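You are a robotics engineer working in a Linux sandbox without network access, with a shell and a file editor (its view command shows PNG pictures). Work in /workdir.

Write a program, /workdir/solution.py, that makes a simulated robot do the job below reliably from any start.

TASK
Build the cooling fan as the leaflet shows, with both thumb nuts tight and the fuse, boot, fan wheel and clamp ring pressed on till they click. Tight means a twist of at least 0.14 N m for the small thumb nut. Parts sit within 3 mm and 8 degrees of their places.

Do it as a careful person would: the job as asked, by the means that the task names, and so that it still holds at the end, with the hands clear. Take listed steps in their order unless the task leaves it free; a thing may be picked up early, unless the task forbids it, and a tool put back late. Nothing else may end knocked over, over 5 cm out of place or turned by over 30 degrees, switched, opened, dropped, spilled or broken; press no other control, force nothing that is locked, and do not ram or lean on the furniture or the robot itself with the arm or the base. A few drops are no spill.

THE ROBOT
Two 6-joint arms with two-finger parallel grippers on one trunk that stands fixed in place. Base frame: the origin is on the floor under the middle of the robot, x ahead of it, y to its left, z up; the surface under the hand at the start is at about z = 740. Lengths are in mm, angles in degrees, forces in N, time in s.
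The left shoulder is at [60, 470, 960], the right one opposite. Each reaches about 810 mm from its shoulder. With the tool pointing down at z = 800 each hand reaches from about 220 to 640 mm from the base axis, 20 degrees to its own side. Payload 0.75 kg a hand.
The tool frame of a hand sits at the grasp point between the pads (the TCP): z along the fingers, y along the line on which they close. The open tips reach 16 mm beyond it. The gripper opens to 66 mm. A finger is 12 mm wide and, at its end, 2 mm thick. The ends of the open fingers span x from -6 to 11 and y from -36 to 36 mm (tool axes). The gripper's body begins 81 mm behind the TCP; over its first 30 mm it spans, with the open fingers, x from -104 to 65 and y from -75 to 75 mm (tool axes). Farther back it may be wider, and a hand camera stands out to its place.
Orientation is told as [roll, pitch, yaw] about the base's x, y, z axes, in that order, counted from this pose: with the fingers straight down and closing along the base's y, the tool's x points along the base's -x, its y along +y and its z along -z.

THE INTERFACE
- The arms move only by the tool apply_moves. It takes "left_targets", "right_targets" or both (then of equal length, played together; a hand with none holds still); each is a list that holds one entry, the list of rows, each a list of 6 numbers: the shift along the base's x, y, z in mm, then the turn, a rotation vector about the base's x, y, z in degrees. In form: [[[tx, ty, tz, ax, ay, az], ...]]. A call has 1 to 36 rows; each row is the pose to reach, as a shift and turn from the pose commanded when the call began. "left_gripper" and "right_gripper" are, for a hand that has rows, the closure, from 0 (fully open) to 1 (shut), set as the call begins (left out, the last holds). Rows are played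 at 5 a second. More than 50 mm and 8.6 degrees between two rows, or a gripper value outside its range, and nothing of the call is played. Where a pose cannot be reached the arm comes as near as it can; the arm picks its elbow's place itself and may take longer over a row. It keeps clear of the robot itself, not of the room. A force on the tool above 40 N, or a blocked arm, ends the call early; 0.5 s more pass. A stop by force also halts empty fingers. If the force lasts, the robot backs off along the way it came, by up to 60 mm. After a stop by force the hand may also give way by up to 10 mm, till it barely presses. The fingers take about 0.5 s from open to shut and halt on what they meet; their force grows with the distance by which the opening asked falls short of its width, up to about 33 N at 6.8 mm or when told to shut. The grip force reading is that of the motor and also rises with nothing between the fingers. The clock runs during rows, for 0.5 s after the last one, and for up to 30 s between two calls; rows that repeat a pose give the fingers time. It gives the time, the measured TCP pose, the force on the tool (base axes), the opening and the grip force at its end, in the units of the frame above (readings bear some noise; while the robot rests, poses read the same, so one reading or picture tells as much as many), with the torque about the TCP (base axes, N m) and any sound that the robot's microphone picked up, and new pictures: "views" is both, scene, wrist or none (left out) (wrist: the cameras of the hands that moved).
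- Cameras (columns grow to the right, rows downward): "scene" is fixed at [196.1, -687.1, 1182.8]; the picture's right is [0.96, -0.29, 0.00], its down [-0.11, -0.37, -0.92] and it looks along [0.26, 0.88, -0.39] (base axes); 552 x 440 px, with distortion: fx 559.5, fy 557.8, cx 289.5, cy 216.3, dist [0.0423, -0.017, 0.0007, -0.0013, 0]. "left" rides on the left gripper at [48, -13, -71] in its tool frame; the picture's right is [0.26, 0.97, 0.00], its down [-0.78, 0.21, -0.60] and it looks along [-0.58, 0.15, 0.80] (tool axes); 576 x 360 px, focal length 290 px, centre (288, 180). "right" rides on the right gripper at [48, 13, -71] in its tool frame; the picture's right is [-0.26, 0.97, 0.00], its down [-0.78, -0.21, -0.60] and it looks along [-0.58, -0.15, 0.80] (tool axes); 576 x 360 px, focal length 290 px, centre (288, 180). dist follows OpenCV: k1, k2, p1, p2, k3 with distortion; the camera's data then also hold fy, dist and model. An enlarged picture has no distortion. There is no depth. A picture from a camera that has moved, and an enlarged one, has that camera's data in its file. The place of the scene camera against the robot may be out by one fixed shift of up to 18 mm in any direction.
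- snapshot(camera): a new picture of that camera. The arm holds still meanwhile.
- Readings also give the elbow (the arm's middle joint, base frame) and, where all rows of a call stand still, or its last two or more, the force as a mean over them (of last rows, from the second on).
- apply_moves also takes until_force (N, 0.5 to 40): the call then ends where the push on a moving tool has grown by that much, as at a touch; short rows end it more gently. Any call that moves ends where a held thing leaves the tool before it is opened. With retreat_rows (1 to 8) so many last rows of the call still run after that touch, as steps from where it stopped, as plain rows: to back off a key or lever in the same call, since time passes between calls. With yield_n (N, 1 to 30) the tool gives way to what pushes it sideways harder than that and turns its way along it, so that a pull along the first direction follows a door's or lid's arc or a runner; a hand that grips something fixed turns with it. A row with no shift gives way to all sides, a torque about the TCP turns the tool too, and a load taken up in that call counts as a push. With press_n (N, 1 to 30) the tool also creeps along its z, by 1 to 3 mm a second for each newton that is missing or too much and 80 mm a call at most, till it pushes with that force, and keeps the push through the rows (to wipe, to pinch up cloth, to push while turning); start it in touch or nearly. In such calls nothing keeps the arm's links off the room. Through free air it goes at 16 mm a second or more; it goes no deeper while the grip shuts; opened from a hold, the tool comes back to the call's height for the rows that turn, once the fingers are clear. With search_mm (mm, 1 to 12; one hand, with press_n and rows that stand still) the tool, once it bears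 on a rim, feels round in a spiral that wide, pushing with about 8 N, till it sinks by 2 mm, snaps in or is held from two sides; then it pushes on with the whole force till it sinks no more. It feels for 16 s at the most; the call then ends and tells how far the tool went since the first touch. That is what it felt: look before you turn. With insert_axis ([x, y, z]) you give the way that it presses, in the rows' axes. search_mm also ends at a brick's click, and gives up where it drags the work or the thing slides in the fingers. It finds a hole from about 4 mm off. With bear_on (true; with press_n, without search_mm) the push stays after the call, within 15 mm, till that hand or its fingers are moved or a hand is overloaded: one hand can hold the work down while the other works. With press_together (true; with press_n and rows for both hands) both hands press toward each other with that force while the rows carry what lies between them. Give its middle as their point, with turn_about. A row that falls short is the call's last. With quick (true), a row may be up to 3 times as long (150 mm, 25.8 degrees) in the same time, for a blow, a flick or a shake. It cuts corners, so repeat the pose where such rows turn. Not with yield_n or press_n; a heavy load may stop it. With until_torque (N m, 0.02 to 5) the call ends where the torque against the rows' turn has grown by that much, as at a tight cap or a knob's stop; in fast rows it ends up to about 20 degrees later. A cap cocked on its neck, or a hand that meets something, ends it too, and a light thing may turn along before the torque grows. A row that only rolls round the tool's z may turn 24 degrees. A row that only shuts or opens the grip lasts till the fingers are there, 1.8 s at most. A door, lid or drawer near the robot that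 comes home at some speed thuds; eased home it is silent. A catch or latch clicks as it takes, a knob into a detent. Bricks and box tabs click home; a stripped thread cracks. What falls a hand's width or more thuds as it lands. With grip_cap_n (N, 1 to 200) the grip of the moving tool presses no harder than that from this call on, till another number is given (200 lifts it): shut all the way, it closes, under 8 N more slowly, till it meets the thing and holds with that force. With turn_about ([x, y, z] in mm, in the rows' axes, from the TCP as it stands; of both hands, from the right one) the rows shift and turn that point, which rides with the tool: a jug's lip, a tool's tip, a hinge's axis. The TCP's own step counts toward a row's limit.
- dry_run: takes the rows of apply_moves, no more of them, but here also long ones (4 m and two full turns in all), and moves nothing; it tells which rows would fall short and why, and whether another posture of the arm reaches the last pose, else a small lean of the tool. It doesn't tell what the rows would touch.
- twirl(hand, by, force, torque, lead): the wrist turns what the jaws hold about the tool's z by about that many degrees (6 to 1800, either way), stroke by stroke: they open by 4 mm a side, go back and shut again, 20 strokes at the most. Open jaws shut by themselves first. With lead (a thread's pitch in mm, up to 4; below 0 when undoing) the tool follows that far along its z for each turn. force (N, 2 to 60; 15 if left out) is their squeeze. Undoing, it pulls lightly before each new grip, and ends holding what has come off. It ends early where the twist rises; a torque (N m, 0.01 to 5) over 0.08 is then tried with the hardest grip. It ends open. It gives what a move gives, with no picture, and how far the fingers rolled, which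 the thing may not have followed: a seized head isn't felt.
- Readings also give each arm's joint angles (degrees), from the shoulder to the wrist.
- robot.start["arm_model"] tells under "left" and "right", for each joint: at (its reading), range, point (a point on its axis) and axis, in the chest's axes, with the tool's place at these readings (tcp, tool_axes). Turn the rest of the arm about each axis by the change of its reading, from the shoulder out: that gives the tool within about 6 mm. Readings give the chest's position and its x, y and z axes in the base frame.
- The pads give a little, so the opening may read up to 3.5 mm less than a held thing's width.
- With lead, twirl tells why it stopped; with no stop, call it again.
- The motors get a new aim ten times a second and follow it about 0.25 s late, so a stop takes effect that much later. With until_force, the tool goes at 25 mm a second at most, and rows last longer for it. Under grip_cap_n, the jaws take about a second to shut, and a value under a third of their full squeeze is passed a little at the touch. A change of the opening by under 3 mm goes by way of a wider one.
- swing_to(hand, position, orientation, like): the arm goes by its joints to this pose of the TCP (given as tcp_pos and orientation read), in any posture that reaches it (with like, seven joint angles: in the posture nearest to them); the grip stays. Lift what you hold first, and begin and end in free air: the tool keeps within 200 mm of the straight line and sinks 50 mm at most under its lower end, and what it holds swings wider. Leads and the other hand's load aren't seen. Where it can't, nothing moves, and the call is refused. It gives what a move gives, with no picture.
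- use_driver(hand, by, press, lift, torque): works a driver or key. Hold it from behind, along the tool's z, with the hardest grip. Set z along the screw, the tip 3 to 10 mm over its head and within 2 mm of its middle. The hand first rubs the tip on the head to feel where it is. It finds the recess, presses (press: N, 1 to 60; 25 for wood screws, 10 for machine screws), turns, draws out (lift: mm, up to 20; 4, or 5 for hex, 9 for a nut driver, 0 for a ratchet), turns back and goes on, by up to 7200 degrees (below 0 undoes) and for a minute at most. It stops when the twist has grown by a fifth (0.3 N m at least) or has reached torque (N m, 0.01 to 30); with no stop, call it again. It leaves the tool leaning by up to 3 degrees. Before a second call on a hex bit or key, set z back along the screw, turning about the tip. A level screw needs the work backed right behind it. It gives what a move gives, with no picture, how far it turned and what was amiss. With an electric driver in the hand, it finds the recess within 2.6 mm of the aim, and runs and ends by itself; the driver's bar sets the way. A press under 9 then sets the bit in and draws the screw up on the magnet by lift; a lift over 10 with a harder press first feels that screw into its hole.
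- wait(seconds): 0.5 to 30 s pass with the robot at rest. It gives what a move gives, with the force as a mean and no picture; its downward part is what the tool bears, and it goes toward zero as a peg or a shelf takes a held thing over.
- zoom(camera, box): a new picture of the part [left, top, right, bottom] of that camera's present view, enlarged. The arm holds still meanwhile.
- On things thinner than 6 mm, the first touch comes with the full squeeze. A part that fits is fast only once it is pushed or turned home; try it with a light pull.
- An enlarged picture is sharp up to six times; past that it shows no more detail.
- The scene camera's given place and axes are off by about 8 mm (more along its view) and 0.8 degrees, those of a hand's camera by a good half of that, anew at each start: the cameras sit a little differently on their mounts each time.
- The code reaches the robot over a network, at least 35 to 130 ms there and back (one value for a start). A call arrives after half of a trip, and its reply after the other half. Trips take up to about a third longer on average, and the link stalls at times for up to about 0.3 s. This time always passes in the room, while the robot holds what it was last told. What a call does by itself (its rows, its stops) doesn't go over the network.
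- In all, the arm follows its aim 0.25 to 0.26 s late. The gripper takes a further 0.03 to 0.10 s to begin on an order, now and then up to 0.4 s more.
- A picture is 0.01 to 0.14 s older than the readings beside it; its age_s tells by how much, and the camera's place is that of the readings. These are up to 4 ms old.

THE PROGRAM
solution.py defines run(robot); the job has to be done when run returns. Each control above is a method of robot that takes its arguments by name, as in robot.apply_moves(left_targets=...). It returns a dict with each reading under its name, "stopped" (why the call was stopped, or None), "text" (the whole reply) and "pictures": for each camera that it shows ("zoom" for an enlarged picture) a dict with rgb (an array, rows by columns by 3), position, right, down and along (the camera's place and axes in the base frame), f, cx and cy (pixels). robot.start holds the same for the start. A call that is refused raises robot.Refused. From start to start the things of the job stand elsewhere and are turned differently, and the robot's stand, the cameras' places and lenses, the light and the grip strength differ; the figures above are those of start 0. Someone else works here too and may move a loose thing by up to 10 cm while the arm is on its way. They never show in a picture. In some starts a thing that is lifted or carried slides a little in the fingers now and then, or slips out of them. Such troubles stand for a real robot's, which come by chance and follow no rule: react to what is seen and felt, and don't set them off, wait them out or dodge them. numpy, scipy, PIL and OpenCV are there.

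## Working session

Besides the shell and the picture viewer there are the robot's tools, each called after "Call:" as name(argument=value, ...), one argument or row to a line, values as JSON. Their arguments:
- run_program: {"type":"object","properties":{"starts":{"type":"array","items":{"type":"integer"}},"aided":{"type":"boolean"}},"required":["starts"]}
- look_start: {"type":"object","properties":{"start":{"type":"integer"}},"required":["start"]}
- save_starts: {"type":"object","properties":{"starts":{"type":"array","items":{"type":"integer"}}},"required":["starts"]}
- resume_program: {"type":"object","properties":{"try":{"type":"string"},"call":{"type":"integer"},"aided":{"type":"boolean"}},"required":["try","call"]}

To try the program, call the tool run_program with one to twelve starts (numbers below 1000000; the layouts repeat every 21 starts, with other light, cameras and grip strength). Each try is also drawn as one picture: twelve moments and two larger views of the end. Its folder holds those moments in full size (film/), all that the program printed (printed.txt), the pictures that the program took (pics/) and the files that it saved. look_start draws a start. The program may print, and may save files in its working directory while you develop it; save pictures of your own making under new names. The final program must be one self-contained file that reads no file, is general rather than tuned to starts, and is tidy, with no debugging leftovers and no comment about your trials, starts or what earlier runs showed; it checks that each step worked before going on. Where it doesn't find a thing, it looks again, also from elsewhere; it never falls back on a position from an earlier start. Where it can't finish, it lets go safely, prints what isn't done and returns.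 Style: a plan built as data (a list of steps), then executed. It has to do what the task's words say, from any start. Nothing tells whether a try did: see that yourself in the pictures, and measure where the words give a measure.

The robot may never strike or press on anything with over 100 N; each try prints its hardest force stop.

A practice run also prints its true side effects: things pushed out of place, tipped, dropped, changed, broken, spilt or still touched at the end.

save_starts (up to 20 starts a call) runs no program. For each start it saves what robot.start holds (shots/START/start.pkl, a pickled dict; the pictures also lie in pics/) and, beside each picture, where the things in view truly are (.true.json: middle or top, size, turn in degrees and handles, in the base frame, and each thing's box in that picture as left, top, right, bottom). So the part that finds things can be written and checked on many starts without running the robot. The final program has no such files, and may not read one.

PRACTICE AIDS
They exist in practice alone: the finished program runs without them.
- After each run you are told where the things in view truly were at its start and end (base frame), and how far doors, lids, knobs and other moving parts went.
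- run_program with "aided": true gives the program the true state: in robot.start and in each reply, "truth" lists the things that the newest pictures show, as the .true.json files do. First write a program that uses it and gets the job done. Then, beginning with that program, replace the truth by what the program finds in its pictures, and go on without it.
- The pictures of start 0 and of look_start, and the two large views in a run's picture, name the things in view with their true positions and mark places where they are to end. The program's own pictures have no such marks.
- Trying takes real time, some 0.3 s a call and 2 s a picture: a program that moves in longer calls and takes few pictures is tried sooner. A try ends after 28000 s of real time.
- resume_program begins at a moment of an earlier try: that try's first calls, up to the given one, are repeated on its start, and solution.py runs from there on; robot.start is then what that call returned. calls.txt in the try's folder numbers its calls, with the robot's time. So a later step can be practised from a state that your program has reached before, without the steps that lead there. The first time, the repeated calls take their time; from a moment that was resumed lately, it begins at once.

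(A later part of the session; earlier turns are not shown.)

```bash
cd /workdir; cat runs/005_start8/calls.txt; python3 - <<'E'
import pickle,numpy as np
for s in (8,0):
  L=pickle.load(open(f'runs/005_start{s}/log.pkl','rb'))['log']
  for l in L:
    r=l['reply']
    print(l['cmd']['left'][0],r['left_tcp_pos'],r['left_orientation'],r['left_joint angles'],[x for x in r['text'].split('\n') if not x.startswith(('left_','right_','chest','clock'))])
E
```

```text
1 1.6 s apply_moves
2 3.4 s apply_moves
3 4.6 s apply_moves
4 5.9 s apply_moves
5 7.1 s apply_moves
6 9.9 s apply_moves
7 12.0 s apply_moves
8 15.2 s apply_moves
9 16.6 s apply_moves
10 17.8 s apply_moves
[ 278.5   77.6 1083.3] [278.3, 77.8, 1083.4] [0.8, 0.5, -0.2] [60.9, 20.0, 0.0, 58.2, 0.1, 102.8, 60.6] ["right joints allow a turn about the tool's z of: [140.0, -200.0]"]
[482.  10. 920.] [428.3, 32.8, 957.1] [0.0, 0.4, 0.1] [49.8, 57.3, 0.0, 16.3, 0.3, 106.7, 49.9] ['left hand out of reach, approached as far as the arm can: row 6 (row 6: the arm is stretched; short by 30.0 mm and 0.0 degrees)', "left joints allow a turn about the tool's z of: [220.0, -120.0]"]
[502.  10. 870.] [446.1, 31.3, 911.5] [-0.3, 0.1, 0.1] [48.5, 59.0, 0.0, 21.7, 0.3, 99.1, 48.7] ["left joints allow a turn about the tool's z of: [220.0, -120.0]"]
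[452.  10. 870.] [395.4, 30.5, 895.8] [1.1, 1.2, -0.3] [52.5, 46.9, 0.0, 48.0, 0.3, 86.7, 52.2] ["left joints allow a turn about the tool's z of: [220.0, -120.0]"]
[512.  10. 900.] [414.5, 32.5, 918.0] [0.7, 8.5, -3.7] [49.0, 62.1, 0.0, 14.9, 5.9, 109.5, 46.8] ['left hand out of reach, approached as far as the arm can: row 2 (row 2: the arm is stretched; short by 10.0 mm and 4.0 degrees)', "left joints allow a turn about the tool's z of: [220.0, -120.0]"]
[512.  60. 880.] [410.4, 83.9, 886.1] [-7.1, -19.6, -78.0] [41.2, 30.3, 0.0, 82.4, 20.7, 57.4, -47.9] ["left joints allow a turn about the tool's z of: [120.0, -220.0]"]
[482.  40. 880.] [381.7, 62.9, 888.0] [-5.4, -19.4, -33.6] [52.0, 24.9, 0.0, 91.0, -1.2, 44.0, 18.2] ["left joints allow a turn about the tool's z of: [190.0, -150.0]"]
[482. -20. 880.] [382.8, 2.2, 897.5] [-5.0, -22.0, 56.1] [62.8, 57.3, 0.0, 30.8, -21.8, 97.8, 116.1] ["left joints allow a turn about the tool's z of: [290.0, -50.0]"]
[482. -20. 880.] [383.0, 2.3, 895.2] [-4.9, -22.2, 56.2] [62.8, 57.6, 0.0, 30.7, -21.9, 97.8, 116.2] ["left joints allow a turn about the tool's z of: [290.0, -50.0]"]
[482. -20. 880.] [382.7, 1.6, 896.9] [-4.8, -22.1, 56.2] [62.8, 58.1, 0.0, 29.4, -21.8, 98.5, 116.0] ["left joints allow a turn about the tool's z of: [290.0, -50.0]"]
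[ 426.6  406.6 1058.9] [426.8, 406.2, 1058.9] [0.0, 0.8, 0.0] [9.8, 3.0, 0.0, 86.6, 0.1, 91.2, 9.8] ["right joints allow a turn about the tool's z of: [140.0, -200.0]"]
[482. 110. 920.] [478.6, 110.3, 916.7] [0.2, 0.1, -0.3] [40.7, 44.6, 0.0, 48.2, -0.1, 87.4, 40.4] ["left joints allow a turn about the tool's z of: [210.0, -130.0]"]
[502. 110. 870.] [496.5, 111.6, 867.0] [0.5, 0.4, 0.0] [39.4, 50.5, 0.0, 46.7, -0.1, 83.4, 39.4] ["left joints allow a turn about the tool's z of: [210.0, -130.0]"]
[452. 110. 870.] [448.0, 112.9, 854.7] [1.3, 0.8, -0.2] [42.8, 42.2, 0.0, 64.8, -0.4, 74.5, 42.6] ["left joints allow a turn about the tool's z of: [210.0, -130.0]"]
[512. 110. 900.] [478.1, 112.7, 879.6] [1.9, 13.9, -6.2] [38.4, 64.2, 0.0, 18.8, 6.1, 109.7, 33.4] ['left hand out of reach, approached as far as the arm can: row 3 (row 3: the arm is stretched; short by 10.0 mm and 5.0 degrees)', "left joints allow a turn about the tool's z of: [200.0, -140.0]"]
[512. 160. 880.] [475.1, 160.7, 850.8] [-5.4, -15.4, -81.2] [30.9, 35.7, 0.0, 79.2, 17.5, 60.6, -59.1] ["left joints allow a turn about the tool's z of: [110.0, -230.0]"]
[482. 140. 880.] [446.5, 142.7, 852.8] [-3.7, -14.7, -36.7] [39.1, 28.5, 0.0, 91.4, 4.3, 45.4, -0.7] ["left joints allow a turn about the tool's z of: [170.0, -170.0]"]
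[482.  80. 880.] [448.4, 83.1, 861.9] [-2.5, -16.9, 53.1] [51.0, 46.6, 0.0, 56.8, -17.3, 78.8, 107.5] ["left joints allow a turn about the tool's z of: [280.0, -60.0]"]
[482.  80. 880.] [448.4, 83.0, 861.9] [-2.5, -16.9, 53.1] [51.0, 46.7, 0.0, 56.8, -17.3, 78.8, 107.5] ["left joints allow a turn about the tool's z of: [280.0, -60.0]"]
[482.  80. 880.] [448.5, 82.9, 861.9] [-2.5, -16.9, 53.1] [51.0, 46.7, 0.0, 56.7, -17.3, 78.8, 107.5] ["left joints allow a turn about the tool's z of: [280.0, -60.0]"]
```

View /tmp/c.png

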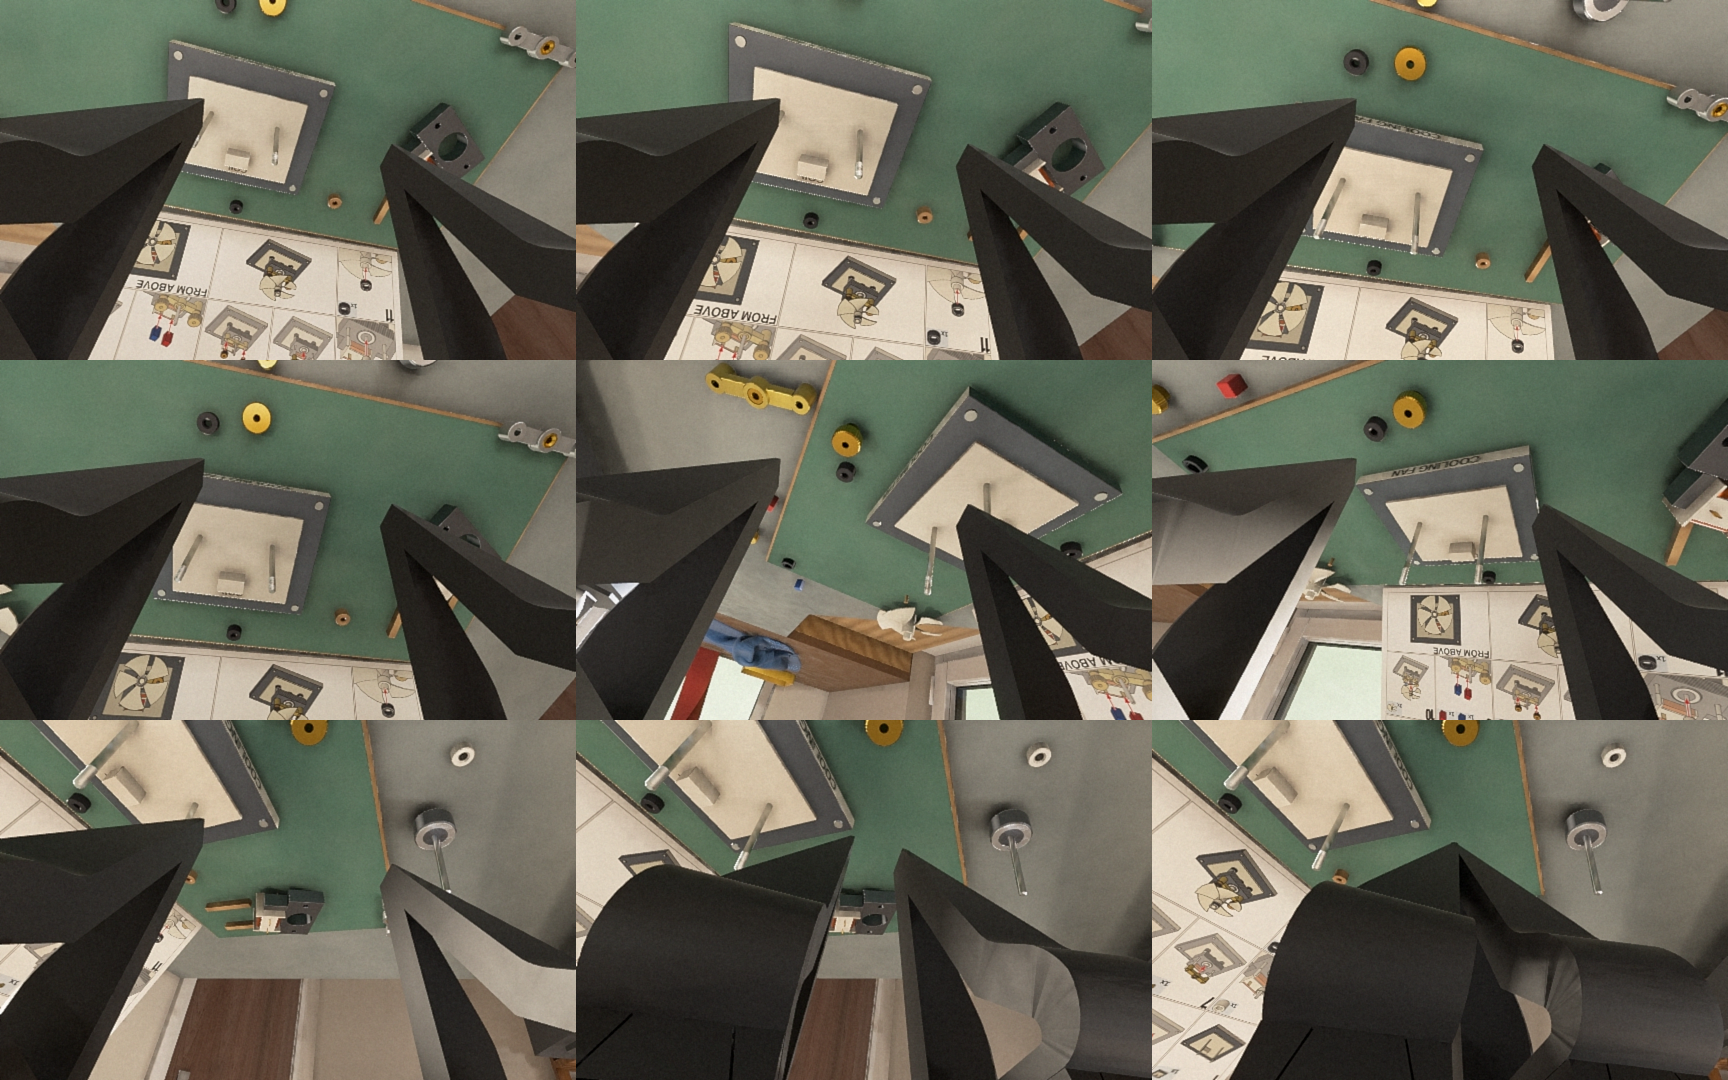

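```bash
cd /workdir; cat > dev/kin.py <<'E'
import numpy as np, pickle, time, os
from scipy.spatial.transform import Rotation as Rot
R0=np.diag([-1.,1,-1])
def rpy2R(o): return Rot.from_euler('xyz',o,degrees=True).as_matrix()@R0
def Rz(a):
    c,s=np.cos(np.radians(a)),np.sin(np.radians(a)); return np.array([[c,-s,0],[s,c,0],[0,0,1]])
def Ry(a):
    c,s=np.cos(np.radians(a)),np.sin(np.radians(a)); return np.array([[c,0,s],[0,1,0],[-s,0,c]])
SH={'left':np.array([60,470,960.]),'right':np.array([60,-470,960.])}
SG={'left':np.array([-1,1,1,-1,1,-1]),'right':np.ones(6)}
LT=199.8
def fk(h,q):
    q=np.array(q)*SG[h]
    R=Rz(q[0])@Ry(q[1]); p=SH[h]+R@[60,0,300]
    R=R@Ry(q[2]); p=p+R@[0,0,300]
    R=R@Rz(q[3])@Ry(q[4])@Rz(q[5]); return p+R@[0,0,LT],R
def ik(h,p,R):
    w=np.array(p)-R[:,2]*LT-SH[h]
    a=np.degrees(np.arctan2(w[1],w[0])); r=np.hypot(w[0],w[1]); d=np.linalg.norm(w)
    L1=np.hypot(60,300); off=np.degrees(np.arctan2(60,300))
    c=(d*d-L1*L1-9e4)/(2*L1*300)
    if abs(c)>1: return None
    e=np.arccos(c)
    q2=np.degrees(np.arctan2(r,w[2])-np.arctan2(300*np.sin(e),L1+300*np.cos(e)))-off
    q3=np.degrees(e)+off
    M=(Rz(a)@Ry(q2+q3)).T@R
    q5=np.degrees(np.arccos(M[2,2])); q4=np.degrees(np.arctan2(M[1,2],M[0,2])); q6=np.degrees(np.arctan2(M[2,1],-M[2,0]))
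    return np.array([a,q2,q3,q4,q5,q6])*SG[h]
def jq(r,h): return np.delete(r[h+'_joint angles'],2)
def pose(r,h): return np.array(r[h+'_tcp_pos']),rpy2R(r[h+'_orientation'])
E
python3 - <<'E'
import sys; sys.path.insert(0,'/workdir/dev')
from kin import *
np.set_printoptions(precision=2,suppress=True,linewidth=200)
for s in range(0,21,3):
    st=pickle.load(open(f'/workdir/shots/{s}/start.pkl','rb'))
    for h in('left','right'):
        m=st['arm_model'][h]; q=np.delete(m['at'],2)
        p,R=fk(h,q); P,RR=pose(st,h)
        pic=st['pictures'][h]
        C=np.array([pic['right'],pic['down'],pic['along']]).T
        print(s,h,m['point'][1],P,p-P,ik(h,P,RR)-q,RR.T@(pic['position']-P),Rot.from_matrix(RR.T@C).as_euler('ZXZ',degrees=True),pic['f'])
E
```

```text
0 left [60.0, 470.0, 0.0] [ 426.6  406.6 1058.9] [ 0.64 -0.35 -0.2 ] [-0.02 -0.16  0.16 -0.03 -0.04  0.01] [ 48.2  -13.28 -71.36] [-104.89   36.71 -179.91] 289.5
0 right [60.0, -470.0, 0.0] [351.5  -9.5 964.5] [ 0.05 -0.12 -0.2 ] [ 0.04 -0.02 -0.   -0.08 -0.02  0.08] [ 47.77  12.76 -70.79] [ -75.26   36.6  -179.86] 289.5
3 left [60.0, 470.0, 0.0] [ 416.1  313.6 1065.6] [ 0.32 -0.09 -0.01] [ 0.04 -0.07  0.09 -0.06 -0.03  0.06] [ 48.55 -13.08 -71.51] [-104.73   36.58  179.87] 289.5
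3 right [60.0, -470.0, 0.0] [344.9 -69.5 965.5] [ 0.22  0.36 -0.42] [ 0.03 -0.13  0.13 -0.07 -0.03  0.11] [ 46.25  12.77 -69.2 ] [-75.13  36.59 179.95] 289.5
6 left [60.0, 470.0, 0.0] [ 411.2  275.3 1050.4] [ 0.23 -0.26 -0.27] [-0.01 -0.1   0.08 -0.02 -0.03  0.04] [ 47.55 -12.76 -71.34] [-104.79   36.61  179.98] 289.5
6 right [60.0, -470.0, 0.0] [348.6 -49.4 996.6] [ 0.18  0.19 -0.35] [ 0.03 -0.1   0.1  -0.06 -0.03  0.08] [ 48.57  12.57 -70.48] [-75.1   36.58 179.95] 289.5
9 left [60.0, 470.0, 0.0] [ 334.1  113.5 1035.3] [ 0.2  -0.45 -0.18] [ 0.   -0.1   0.11 -0.04 -0.    0.07] [ 48.   -12.17 -71.28] [-104.79   36.66  179.87] 289.5
9 right [60.0, -470.0, 0.0] [ 312.  -166.  1069.6] [ 0.15  0.31 -0.03] [-0.02 -0.09  0.12  0.01 -0.06 -0.03] [ 48.03  12.48 -70.92] [-75.14  36.7  179.94] 289.5
12 left [60.0, 470.0, 0.0] [373.2 186.7 992. ] [ 0.2  -0.14 -0.25] [ 0.01 -0.04  0.01 -0.02  0.05  0.09] [ 47.85 -12.71 -71.28] [-104.86   36.7   179.97] 289.5
12 right [60.0, -470.0, 0.0] [ 338.8  -97.  1032.1] [ 0.23  0.28 -0.25] [-0.01 -0.1   0.11  0.02 -0.03  0.08] [ 48.39  12.68 -70.78] [ -75.33   36.68 -179.97] 289.5
15 left [60.0, 470.0, 0.0] [ 284.3   46.1 1038.6] [ 0.05 -0.54 -0.4 ] [-0.   -0.13  0.14 -0.06 -0.03  0.05] [ 48.77 -13.37 -71.27] [-104.87   36.66 -179.99] 289.5
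15 right [60.0, -470.0, 0.0] [ 373.4 -186.2 1016.4] [ 0.07  0.39 -0.13] [-0.01 -0.06  0.06 -0.04  0.01 -0.01] [ 47.89  13.28 -70.79] [ -75.25   36.68 -179.91] 289.5
18 left [60.0, 470.0, 0.0] [ 352.1  224.8 1028.1] [ 0.25 -0.37 -0.16] [ 0.02 -0.11  0.11 -0.07 -0.05  0.1 ] [ 48.62 -12.94 -71.33] [-104.72   36.54  179.9 ] 289.5
18 right [60.0, -470.0, 0.0] [ 287.3  -25.5 1039.4] [ 0.05  0.38 -0.27] [ 0.02 -0.09  0.1  -0.09 -0.01  0.05] [ 47.52  12.93 -70.88] [-75.13  36.58 179.96] 289.5
```

```bash
cd /workdir; sed -i 's/\[60,0,300\]/[59.55,0,300]/; s/np.hypot(60,300)/np.hypot(59.55,300)/; s/np.arctan2(60,300)/np.arctan2(59.55,300)/; s/LT=199.8/LT=199.65/' dev/kin.py
cat > dev/base.py <<'E'
def toolR(az,tilt,flip=False):
    R=Rz(az)@Ry(-tilt)@R0
    return R@Rz(180) if flip else R
class Dev:
    def __init__(s,robot):
        s.r=robot; s.last=robot.start; s.log=[]
        s.cmd={h:pose(s.last,h) for h in('left','right')}
    def call(s,name,tag=None,**k):
        t=time.time()
        r=getattr(s.r,name)(**k)
        if 'left_tcp_pos' in r: s.last=r
        x=[x for x in r['text'].split('\n') if not x.startswith(('left_','right_','chest','clock','left joints','right joints')) and 'times; it has' not in x]
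        if x: print(len(s.log),x)
        s.log.append(dict(name=name,tag=tag,args=k,reply=r,cmd=dict(s.cmd),last={a:b for a,b in s.last.items() if a!='pictures'},dt=time.time()-t))
        return r
    def path(s,h,poses,**k):
        p0,Ra=s.cmd[h]
        rows=[[float(v) for v in np.r_[p-p0,Rot.from_matrix(R@Ra.T).as_rotvec(degrees=True)]] for p,R in poses]
        s.cmd[h]=poses[-1]
        return s.call('apply_moves',**{h+'_targets':[rows]},**k)
    def goq(s,h,q,hold=0,**k):
        q0=ik(h,*s.cmd[h]); n=1
        while True:
            P=[fk(h,q0+(q-q0)*i/n) for i in range(n+1)]
            if all(np.linalg.norm(a[0]-b[0])<45 and Rot.from_matrix(a[1]@b[1].T).magnitude()<np.radians(8.3) for a,b in zip(P,P[1:])): break
            n+=1
        P=P[1:]+[P[-1]]*hold
        while len(P)>36: s.path(h,P[:30]); P=P[30:]
        return s.path(h,P,**k)
    def go(s,h,p,R,**k): return s.goq(h,ik(h,p,R),**k)
    def zoomat(s,h,pic,P,z,tag=None):
        d=np.array(P)-pic['position']; q=d@pic['along']
        u=pic['cx']+pic['f']*(d@pic['right'])/q; v=pic['cy']+pic['f']*(d@pic['down'])/q
        H,W=pic['rgb'].shape[:2]
        w,hh=W/2/z,H/2/z
        u=np.clip(u,w,W-w); v=np.clip(v,hh,H-hh)
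        return s.call('zoom',tag=tag,camera=h,box=[int(u-w),int(v-hh),int(u-w)+int(2*w),int(v-hh)+int(2*hh)])
    def save(s): pickle.dump(dict(start=s.r.start,log=s.log),open('log.pkl','wb'))
E
cat dev/kin.py dev/base.py - > solution.py <<'E'
def run(robot):
    D=Dev(robot); t0=time.time()
    D.go('left',[330,400,980],R0)
    h='right'
    q=ik(h,[550,-30,900],toolR(40,35)); print(q)
    D.goq(h,q,tag='arrive')
    for w in (0.5,1,3,10): D.call('wait',seconds=w,tag='wait')
    st=np.array([.12,.12,-.2,.3,.3,.3])
    for k in list(range(1,13))+list(range(11,-13,-1))+list(range(-11,1)):
        D.goq(h,q+st*k,tag='stair')
    rng=np.random.default_rng(0)
    for k in range(15):
        D.goq(h,q+rng.normal(size=6)*st*10,tag='rand'); D.call('wait',seconds=1,tag='wait')
    for k in range(10):
        qq=q+rng.normal(size=6)*st*10
        D.goq(h,qq,tag='pre')
        n=12
        D.path(h,[fk(h,qq+st*7*(1-(i//2)/n)*(-1)**(i//2)) for i in range(2*n+1)],tag='dith')
    D.save()
    print(time.time()-t0)
E
```

```text
(no output)
```

Call:
run_program(
  starts=[1,2],
)

```text
start 1: the program ran to its end; ended at 161 s after 104 calls; force stops 0; side effects: none; picture: runs/006_start1/film.png
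truly, at the start (base frame, mm): rubber grommet middle [438.0, 182.0, 757.0], turned -22.0 degrees; rubber grommet middle [407.0, 30.0, 748.0], turned -89.0 degrees; silver bearing bracket middle [482.0, 105.0, 758.0], turned -74.0 degrees; motor stator middle [583.0, 131.0, 772.0], turned 104.0 degrees; motor rotor middle [353.0, -96.0, 755.0], turned -88.0 degrees; nylon collar middle [517.0, 276.0, 744.0], turned -165.0 degrees; gold bearing bracket middle [406.0, 103.0, 758.0], turned 24.0 degrees; small thumb nut middle [439.0, -229.0, 761.0], turned -57.0 degrees; small thumb nut middle [429.0, -271.0, 761.0], turned -95.0 degrees; red thermal fuse middle [364.0, -259.0, 748.0], turned 23.0 degrees; blue terminal boot middle [704.0, -256.0, 745.0], turned 95.0 degrees; fan wheel middle [480.0, -377.0, 760.0], turned -72.0 degrees; clamp ring middle [561.0, -176.0, 756.0], turned -49.0 degrees; fan bracket middle [562.0, -40.0, 794.0], turned -90.0 degrees; fan job board middle [555.0, -40.0, 752.0], turned -90.0 degrees
truly, at the end (base frame, mm): rubber grommet middle [438.0, 182.0, 757.0], turned -22.0 degrees; rubber grommet middle [407.0, 30.0, 748.0], turned -89.0 degrees; silver bearing bracket middle [482.0, 105.0, 758.0], turned -74.0 degrees; motor stator middle [583.0, 131.0, 772.0], turned 104.0 degrees; motor rotor middle [353.0, -96.0, 755.0], turned -88.0 degrees; nylon collar middle [517.0, 276.0, 744.0], turned -165.0 degrees; gold bearing bracket middle [406.0, 103.0, 758.0], turned 24.0 degrees; small thumb nut middle [439.0, -229.0, 761.0], turned -57.0 degrees; small thumb nut middle [429.0, -271.0, 761.0], turned -95.0 degrees; red thermal fuse middle [364.0, -259.0, 748.0], turned 23.0 degrees; blue terminal boot middle [704.0, -256.0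, 745.0], turned 95.0 degrees; fan wheel middle [480.0, -377.0, 760.0], turned -72.0 degrees; clamp ring middle [561.0, -176.0, 756.0], turned -49.0 degrees; fan bracket middle [562.0, -40.0, 794.0], turned -90.0 degrees; fan job board middle [555.0, -40.0, 752.0], turned -90.0 degrees; fan leaflet middle [804.0, 32.0, 873.0], turned -90.0 degrees
[42.32708551 44.33868549 59.03752603 -2.00776119 41.66346809  3.40677547]
107.66885495185852

start 2: the program ran to its end; ended at 163 s after 104 calls; force stops 0; side effects: none; picture: runs/006_start2/film.png
truly, at the start (base frame, mm): rubber grommet middle [600.0, 209.0, 757.0], turned 4.0 degrees; rubber grommet middle [517.0, 204.0, 757.0], turned 82.0 degrees; silver bearing bracket middle [491.0, 2.0, 758.0], turned 12.0 degrees; motor stator middle [434.0, 81.0, 762.0], turned 85.0 degrees; motor rotor middle [654.0, 262.0, 781.0], turned -177.0 degrees; nylon collar middle [577.0, -184.0, 756.0], turned 27.0 degrees; gold bearing bracket middle [501.0, -71.0, 762.0], turned -105.0 degrees; small thumb nut middle [501.0, -365.0, 749.0], turned -30.0 degrees; small thumb nut middle [414.0, -55.0, 749.0], turned 85.0 degrees; red thermal fuse middle [612.0, -151.0, 760.0], turned 4.0 degrees; blue terminal boot middle [618.0, -345.0, 748.0], turned 157.0 degrees; fan wheel middle [502.0, -285.0, 772.0], turned -1.0 degrees; clamp ring middle [453.0, -172.0, 749.0], turned 86.0 degrees; fan bracket middle [612.0, -40.0, 794.0], turned -90.0 degrees; fan job board middle [605.0, -40.0, 752.0], turned -90.0 degrees
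truly, at the end (base frame, mm): rubber grommet middle [600.0, 209.0, 757.0], turned 4.0 degrees; rubber grommet middle [517.0, 204.0, 757.0], turned 82.0 degrees; silver bearing bracket middle [491.0, 2.0, 758.0], turned 12.0 degrees; motor stator middle [434.0, 81.0, 762.0], turned 85.0 degrees; motor rotor middle [654.0, 262.0, 781.0], turned -177.0 degrees; nylon collar middle [577.0, -184.0, 756.0], turned 27.0 degrees; gold bearing bracket middle [501.0, -71.0, 762.0], turned -105.0 degrees; small thumb nut middle [501.0, -365.0, 749.0], turned -30.0 degrees; small thumb nut middle [414.0, -55.0, 749.0], turned 85.0 degrees; red thermal fuse middle [612.0, -151.0, 760.0], turned 4.0 degrees; blue terminal boot middle [618.0, -345.0, 748.0], turned 157.0 degrees; fan wheel middle [502.0, -285.0, 772.0], turned -1.0 degrees; clamp ring middle [453.0, -172.0, 749.0], turned 86.0 degrees; fan bracket middle [612.0, -40.0, 794.0], turned -90.0 degrees; fan job board middle [605.0, -40.0, 752.0], turned -90.0 degrees; fan leaflet middle [874.0, 7.0, 873.0], turned -89.0 degrees
[42.32708551 44.33868549 59.03752603 -2.00776119 41.66346809  3.40677547]
108.25311183929443
```

```bash
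cd /workdir; cat > /tmp/an.py <<'E'
import sys; sys.path.insert(0,'/workdir/dev')
from kin import *
import matplotlib
E
python3 /tmp/an.py; python3 - <<'E'
import sys; sys.path.insert(0,'/workdir/dev')
from kin import *
np.set_printoptions(precision=2,suppress=True,linewidth=200,sign=' ',floatmode='fixed')
L=pickle.load(open('/workdir/runs/006_start1/log.pkl','rb'))['log'][1:]
h='right';q0=ik(h,*L[0]['cmd'][h])
for i,l in enumerate(L):
    r=l['reply']; qc=ik(h,*l['cmd'][h]); q=ik(h,*pose(r,h))
    if l['tag']=='stair' and i%2: continue
    if 63<i<83: continue
    print(l['tag'][:4],r['clock'],(qc-q0)[:4],'q',q-q0,'err',q-qc,r['right_wrist_force'])
E
```

```text
arri 4.5 [ 0.00  0.00  0.00  0.00] q [-0.31 -0.51  1.44  1.73  0.12 -1.44] err [-0.31 -0.51  1.44  1.73  0.12 -1.44] [-7.8, -5.8, -0.3]
wait 5.6 [ 0.00  0.00  0.00  0.00] q [-0.32 -0.36  1.12  1.89  0.09 -1.57] err [-0.32 -0.36  1.12  1.89  0.09 -1.57] [-7.0, -5.5, 0.3]
wait 7.2 [ 0.00  0.00  0.00  0.00] q [-0.33 -0.38  1.15  1.88 -0.02 -1.58] err [-0.33 -0.38  1.15  1.88 -0.02 -1.58] [-6.5, -5.8, 0.6]
wait 10.7 [ 0.00  0.00  0.00  0.00] q [-0.35 -0.39  1.19  1.90 -0.15 -1.60] err [-0.35 -0.39  1.19  1.90 -0.15 -1.60] [-4.0, -4.7, 0.8]
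wait 21.3 [ 0.00  0.00  0.00  0.00] q [-0.33 -0.16  0.94  1.80 -0.23 -1.44] err [-0.33 -0.16  0.94  1.80 -0.23 -1.44] [-3.1, -2.6, 0.5]
stai 22.8 [ 0.24  0.24 -0.40  0.60] q [-0.31 -0.04  0.62  2.31  0.43 -0.96] err [-0.55 -0.28  1.02  1.71 -0.17 -1.56] [-4.2, -4.0, 0.9]
stai 24.3 [ 0.48  0.48 -0.80  1.20] q [ 0.02  0.20  0.27  2.56  0.91 -0.61] err [-0.46 -0.28  1.07  1.36 -0.29 -1.81] [-5.8, -4.7, 0.0]
stai 25.9 [ 0.72  0.72 -1.20  1.80] q [ 0.32  0.36  0.22  2.94  1.23  0.31] err [-0.40 -0.36  1.42  1.14 -0.57 -1.49] [-6.5, -5.7, -0.5]
stai 27.4 [ 0.96  0.96 -1.60  2.40] q [ 0.58  0.79 -0.88  3.47  2.10  1.10] err [-0.38 -0.17  0.72  1.07 -0.30 -1.30] [0.0, -0.4, 0.5]
stai 28.9 [ 1.20  1.20 -2.00  3.00] q [ 0.63  1.12 -1.34  4.58  2.68  1.24] err [-0.57 -0.08  0.66  1.58 -0.32 -1.76] [2.3, 1.8, 1.9]
stai 30.5 [ 1.44  1.44 -2.40  3.60] q [ 0.91  1.10 -1.10  5.03  2.79  2.13] err [-0.53 -0.34  1.30  1.43 -0.81 -1.47] [-1.5, -1.8, 0.1]
stai 32.1 [ 1.20  1.20 -2.00  3.00] q [ 0.95  1.13 -1.31  4.18  3.10  2.10] err [-0.25 -0.07  0.69  1.18  0.10 -0.90] [-7.3, -6.4, -0.7]
stai 33.6 [ 0.96  0.96 -1.60  2.40] q [ 0.67  1.18 -1.25  4.33  2.18  0.98] err [-0.29  0.22  0.35  1.93 -0.22 -1.42] [3.9, 3.4, 0.9]
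stai 35.2 [ 0.72  0.72 -1.20  1.80] q [ 0.43  1.14 -0.78  3.58  1.69  0.29] err [-0.29  0.42  0.42  1.78 -0.11 -1.51] [3.7, 3.7, 0.6]
stai 36.7 [ 0.48  0.48 -0.80  1.20] q [ 0.25  1.12 -0.33  3.06  1.15 -0.50] err [-0.23  0.64  0.47  1.86 -0.05 -1.70] [1.9, 2.3, 0.3]
stai 38.2 [ 0.24  0.24 -0.40  0.60] q [ 0.09  1.13  0.36  2.27  0.12 -0.83] err [-0.15  0.89  0.76  1.67 -0.48 -1.43] [7.0, 5.4, 0.0]
stai 39.8 [ 0.00  0.00  0.00  0.00] q [-0.19  1.12  0.66  1.78 -0.03 -1.79] err [-0.19  1.12  0.66  1.78 -0.03 -1.79] [7.4, 6.1, 0.0]
stai 41.4 [-0.24 -0.24  0.40 -0.60] q [-0.44  1.05  1.21  0.96 -0.88 -2.04] err [-0.20  1.29  0.81  1.56 -0.28 -1.44] [6.9, 6.7, -1.2]
stai 42.9 [-0.48 -0.48  0.80 -1.20] q [-0.58  0.97  1.41  0.36 -1.11 -2.20] err [-0.10  1.45  0.61  1.56  0.09 -1.00] [8.2, 7.4, -1.2]
stai 44.5 [-0.72 -0.72  1.20 -1.80] q [-0.83  0.94  1.36  0.13 -1.46 -3.14] err [-0.11  1.66  0.16  1.93  0.34 -1.34] [9.2, 7.7, -1.0]
stai 46.0 [-0.96 -0.96  1.60 -2.40] q [-1.13  0.73  1.66 -0.48 -2.01 -4.13] err [-0.17  1.69  0.06  1.92  0.39 -1.73] [8.5, 7.7, -1.2]
stai 47.7 [-1.20 -1.20  2.00 -3.00] q [-1.36  0.59  1.81 -0.96 -2.29 -4.59] err [-0.16  1.79 -0.19  2.04  0.71 -1.59] [7.8, 8.2, -1.9]
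stai 49.4 [-1.44 -1.44  2.40 -3.60] q [-1.61  0.19  2.77 -2.02 -3.59 -5.04] err [-0.17  1.63  0.37  1.58  0.01 -1.44] [7.6, 6.4, -3.4]
stai 50.9 [-1.20 -1.20  2.00 -3.00] q [-1.65  0.13  2.78 -1.21 -3.35 -4.99] err [-0.45  1.33  0.78  1.79 -0.35 -1.99] [1.1, 1.1, -3.0]
stai 52.5 [-0.96 -0.96  1.60 -2.40] q [-1.50  0.10  2.28 -0.78 -2.41 -4.01] err [-0.54  1.06  0.68  1.62 -0.01 -1.61] [2.6, 3.0, -1.3]
stai 54.2 [-0.72 -0.72  1.20 -1.80] q [-1.28  0.09  1.44 -0.18 -1.32 -3.60] err [-0.56  0.81  0.24  1.62  0.48 -1.80] [-4.7, -4.1, -1.1]
stai 55.7 [-0.48 -0.48  0.80 -1.20] q [-0.99  0.12  1.32  0.27 -1.29 -3.20] err [-0.51  0.60  0.52  1.47 -0.09 -2.00] [-0.7, 0.0, 0.7]
stai 57.4 [-0.24 -0.24  0.40 -0.60] q [-0.71  0.12  1.31  0.81 -0.86 -2.24] err [-0.47  0.36  0.91  1.41 -0.26 -1.64] [0.5, 0.8, -0.4]
stai 59.0 [ 0.00  0.00  0.00  0.00] q [-0.29  0.08  0.73  1.13  0.16 -1.14] err [-0.29  0.08  0.73  1.13  0.16 -1.14] [-6.6, -6.4, -0.5]
rand 59.9 [ 0.15 -0.16 -1.28  0.31] q [-0.26  0.06 -0.91  1.95 -1.44 -0.68] err [-0.41  0.22  0.37  1.64  0.17 -1.77] [-0.5, -1.7, 0.3]
wait 61.5 [ 0.15 -0.16 -1.28  0.31] q [-0.28  0.12 -1.03  2.11 -1.49 -0.83] err [-0.43  0.28  0.25  1.80  0.12 -1.91] [0.3, 1.0, 1.1]
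rand 62.2 [ 1.56  1.14  1.41 -3.80] q [ 1.26  0.62  1.98 -1.79 -1.92 -1.32] err [-0.30 -0.52  0.58  2.00 -0.05 -1.44] [1.5, 1.5, 2.1]
wait 63.8 [ 1.56  1.14  1.41 -3.80] q [ 1.27  0.61  2.34 -2.17 -2.18 -1.42] err [-0.29 -0.53  0.93  1.63 -0.31 -1.55] [-0.4, 0.4, 2.4]
rand 64.8 [-2.79 -0.26  2.49 -2.20] q [-3.28  0.63  2.57 -0.72 -1.55 -2.45] err [-0.49  0.89  0.08  1.47  0.09 -1.50] [5.2, 4.7, -0.6]
wait 66.3 [-2.79 -0.26  2.49 -2.20] q [-3.28  0.58  2.68 -0.57 -1.61 -2.56] err [-0.49  0.84  0.19  1.63  0.02 -1.62] [5.2, 6.2, -1.3]
rand 67.3 [ 0.49  1.25  0.26  4.10] q [ 0.27  0.91  1.56  5.27 -2.12 -0.65] err [-0.23 -0.34  1.30  1.17 -0.13 -1.70] [-6.9, -5.6, 0.8]
wait 68.8 [ 0.49  1.25  0.26  4.10] q [ 0.26  0.96  1.44  5.34 -2.17 -0.63] err [-0.24 -0.29  1.19  1.24 -0.17 -1.68] [-5.5, -4.7, 1.1]
rand 69.6 [ 1.08  0.11  1.49 -2.77] q [ 0.30  0.96  1.67 -0.39 -1.64 -1.22] err [-0.78  0.85  0.18  2.38 -0.26 -1.88] [6.3, 4.8, -0.9]
wait 71.2 [ 1.08  0.11  1.49 -2.77] q [ 0.30  0.95  1.75 -0.45 -1.61 -1.25] err [-0.78  0.84  0.26  2.31 -0.23 -1.91] [5.3, 4.9, 0.4]
rand 72.1 [-1.21 -0.25  0.32  1.62] q [-1.81  0.87  1.89  3.21 -0.21 -0.83] err [-0.60  1.12  1.57  1.59 -0.85 -1.90] [3.5, 2.9, -3.4]
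pre 96.9 [-0.34  1.89  0.87 -2.21] q [-0.61  2.09  1.72 -0.72 -0.27  2.24] err [-0.26  0.20  0.86  1.48 -1.02 -0.85] [3.8, 3.0, 0.0]
dith 102.5 [-0.34  1.89  0.87 -2.21] q [-0.50  2.16  1.71 -0.70  0.37  1.81] err [-0.15  0.27  0.85  1.51 -0.38 -1.29] [0.8, 1.5, -1.0]
pre 103.2 [ 0.19 -0.70  2.68 -4.20] q [-0.42  0.92  2.81 -2.36  1.07  1.27] err [-0.62  1.63  0.13  1.85 -0.44 -1.70] [9.1, 7.6, -1.2]
dith 108.8 [ 0.19 -0.70  2.68 -4.20] q [-0.14  0.33  3.62 -3.01  1.01  1.83] err [-0.33  1.03  0.93  1.19 -0.50 -1.13] [7.8, 7.1, -1.4]
pre 109.8 [-0.20 -1.29 -1.75 -3.84] q [-0.22  0.27 -1.45 -2.11 -1.46  0.46] err [-0.02  1.56  0.29  1.73  0.68 -1.40] [-0.1, -1.3, -2.6]
dith 115.3 [-0.20 -1.29 -1.75 -3.84] q [-0.55 -0.34 -0.95 -2.11 -2.46  0.16] err [-0.35  0.94  0.80  1.73 -0.32 -1.71] [8.4, 6.6, -0.4]
pre 116.3 [-2.70  0.46  1.16  0.33] q [-3.07  0.30  1.10  1.70 -0.56 -0.81] err [-0.37 -0.17 -0.07  1.37 -0.33 -1.41] [0.1, 0.6, 2.1]
dith 121.9 [-2.70  0.46  1.16  0.33] q [-2.97  0.85  1.97  1.73 -0.19 -0.70] err [-0.27  0.38  0.81  1.41  0.04 -1.31] [0.6, 0.0, -0.5]
pre 122.8 [ 0.83 -0.91 -2.84  2.18] q [ 0.93  0.78 -1.45  3.15  1.88  2.57] err [ 0.09  1.69  1.39  0.97 -0.65 -0.93] [2.1, 1.8, -2.3]
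dith 128.4 [ 0.83 -0.91 -2.84  2.18] q [ 0.65  0.10 -1.60  3.36  2.30  2.24] err [-0.19  1.01  1.24  1.18 -0.23 -1.25] [-1.7, -1.3, -2.2]
pre 129.4 [ 0.95  1.01 -0.15 -4.28] q [ 0.71  0.49  0.16 -2.34 -0.07 -3.85] err [-0.23 -0.52  0.31  1.94  0.33 -1.54] [0.3, 0.2, 3.0]
dith 134.9 [ 0.95  1.01 -0.15 -4.28] q [ 0.60  1.36 -0.11 -2.74 -0.20 -3.82] err [-0.34  0.35  0.04  1.54  0.20 -1.51] [3.7, 4.0, 1.5]
pre 135.7 [-1.71  0.31  1.14 -3.09] q [-2.15  1.35  0.65 -1.65 -2.40 -0.83] err [-0.44  1.04 -0.49  1.44  0.73 -1.64] [8.0, 5.3, 0.0]
dith 141.3 [-1.71  0.31  1.14 -3.09] q [-2.12  1.01  1.91 -1.64 -3.02 -0.88] err [-0.41  0.70  0.78  1.45  0.11 -1.69] [-3.3, -3.2, -1.0]
pre 142.3 [ 0.43  1.59  0.03  3.13] q [ 0.19  1.20  1.30  4.42  3.25  1.73] err [-0.25 -0.39  1.27  1.30 -0.95 -1.73] [-5.9, -4.5, 0.3]
dith 147.8 [ 0.43  1.59  0.03  3.13] q [-0.01  2.03  0.75  4.39  4.13  2.30] err [-0.44  0.44  0.73  1.27 -0.08 -1.15] [5.8, 5.3, 0.6]
pre 148.6 [-2.84  1.47 -0.68  1.27] q [-3.56  2.04  0.72  3.14  1.48 -0.47] err [-0.72  0.56  1.40  1.87  0.37 -1.62] [-1.1, -1.8, -1.8]
dith 154.2 [-2.84  1.47 -0.68  1.27] q [-3.23  1.96 -0.22  2.77  0.92 -0.50] err [-0.40  0.49  0.46  1.50 -0.19 -1.65] [0.3, 0.0, -0.2]
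pre 154.9 [ 0.38 -0.43  3.80 -0.33] q [ 0.22  1.72  3.23  1.69 -1.68  1.22] err [-0.16  2.15 -0.57  2.02  0.73 -2.02] [8.9, 8.6, -2.0]
dith 160.5 [ 0.38 -0.43  3.80 -0.33] q [-0.13  0.18  4.61  1.21 -2.60  1.41] err [-0.52  0.61  0.81  1.54 -0.18 -1.83] [-1.3, -1.2, -1.5]Traceback (most recent call last):
  File "/tmp/an.py", line 3, in <module>
    import matplotlib
ModuleNotFoundError: No module named 'matplotlib'
```

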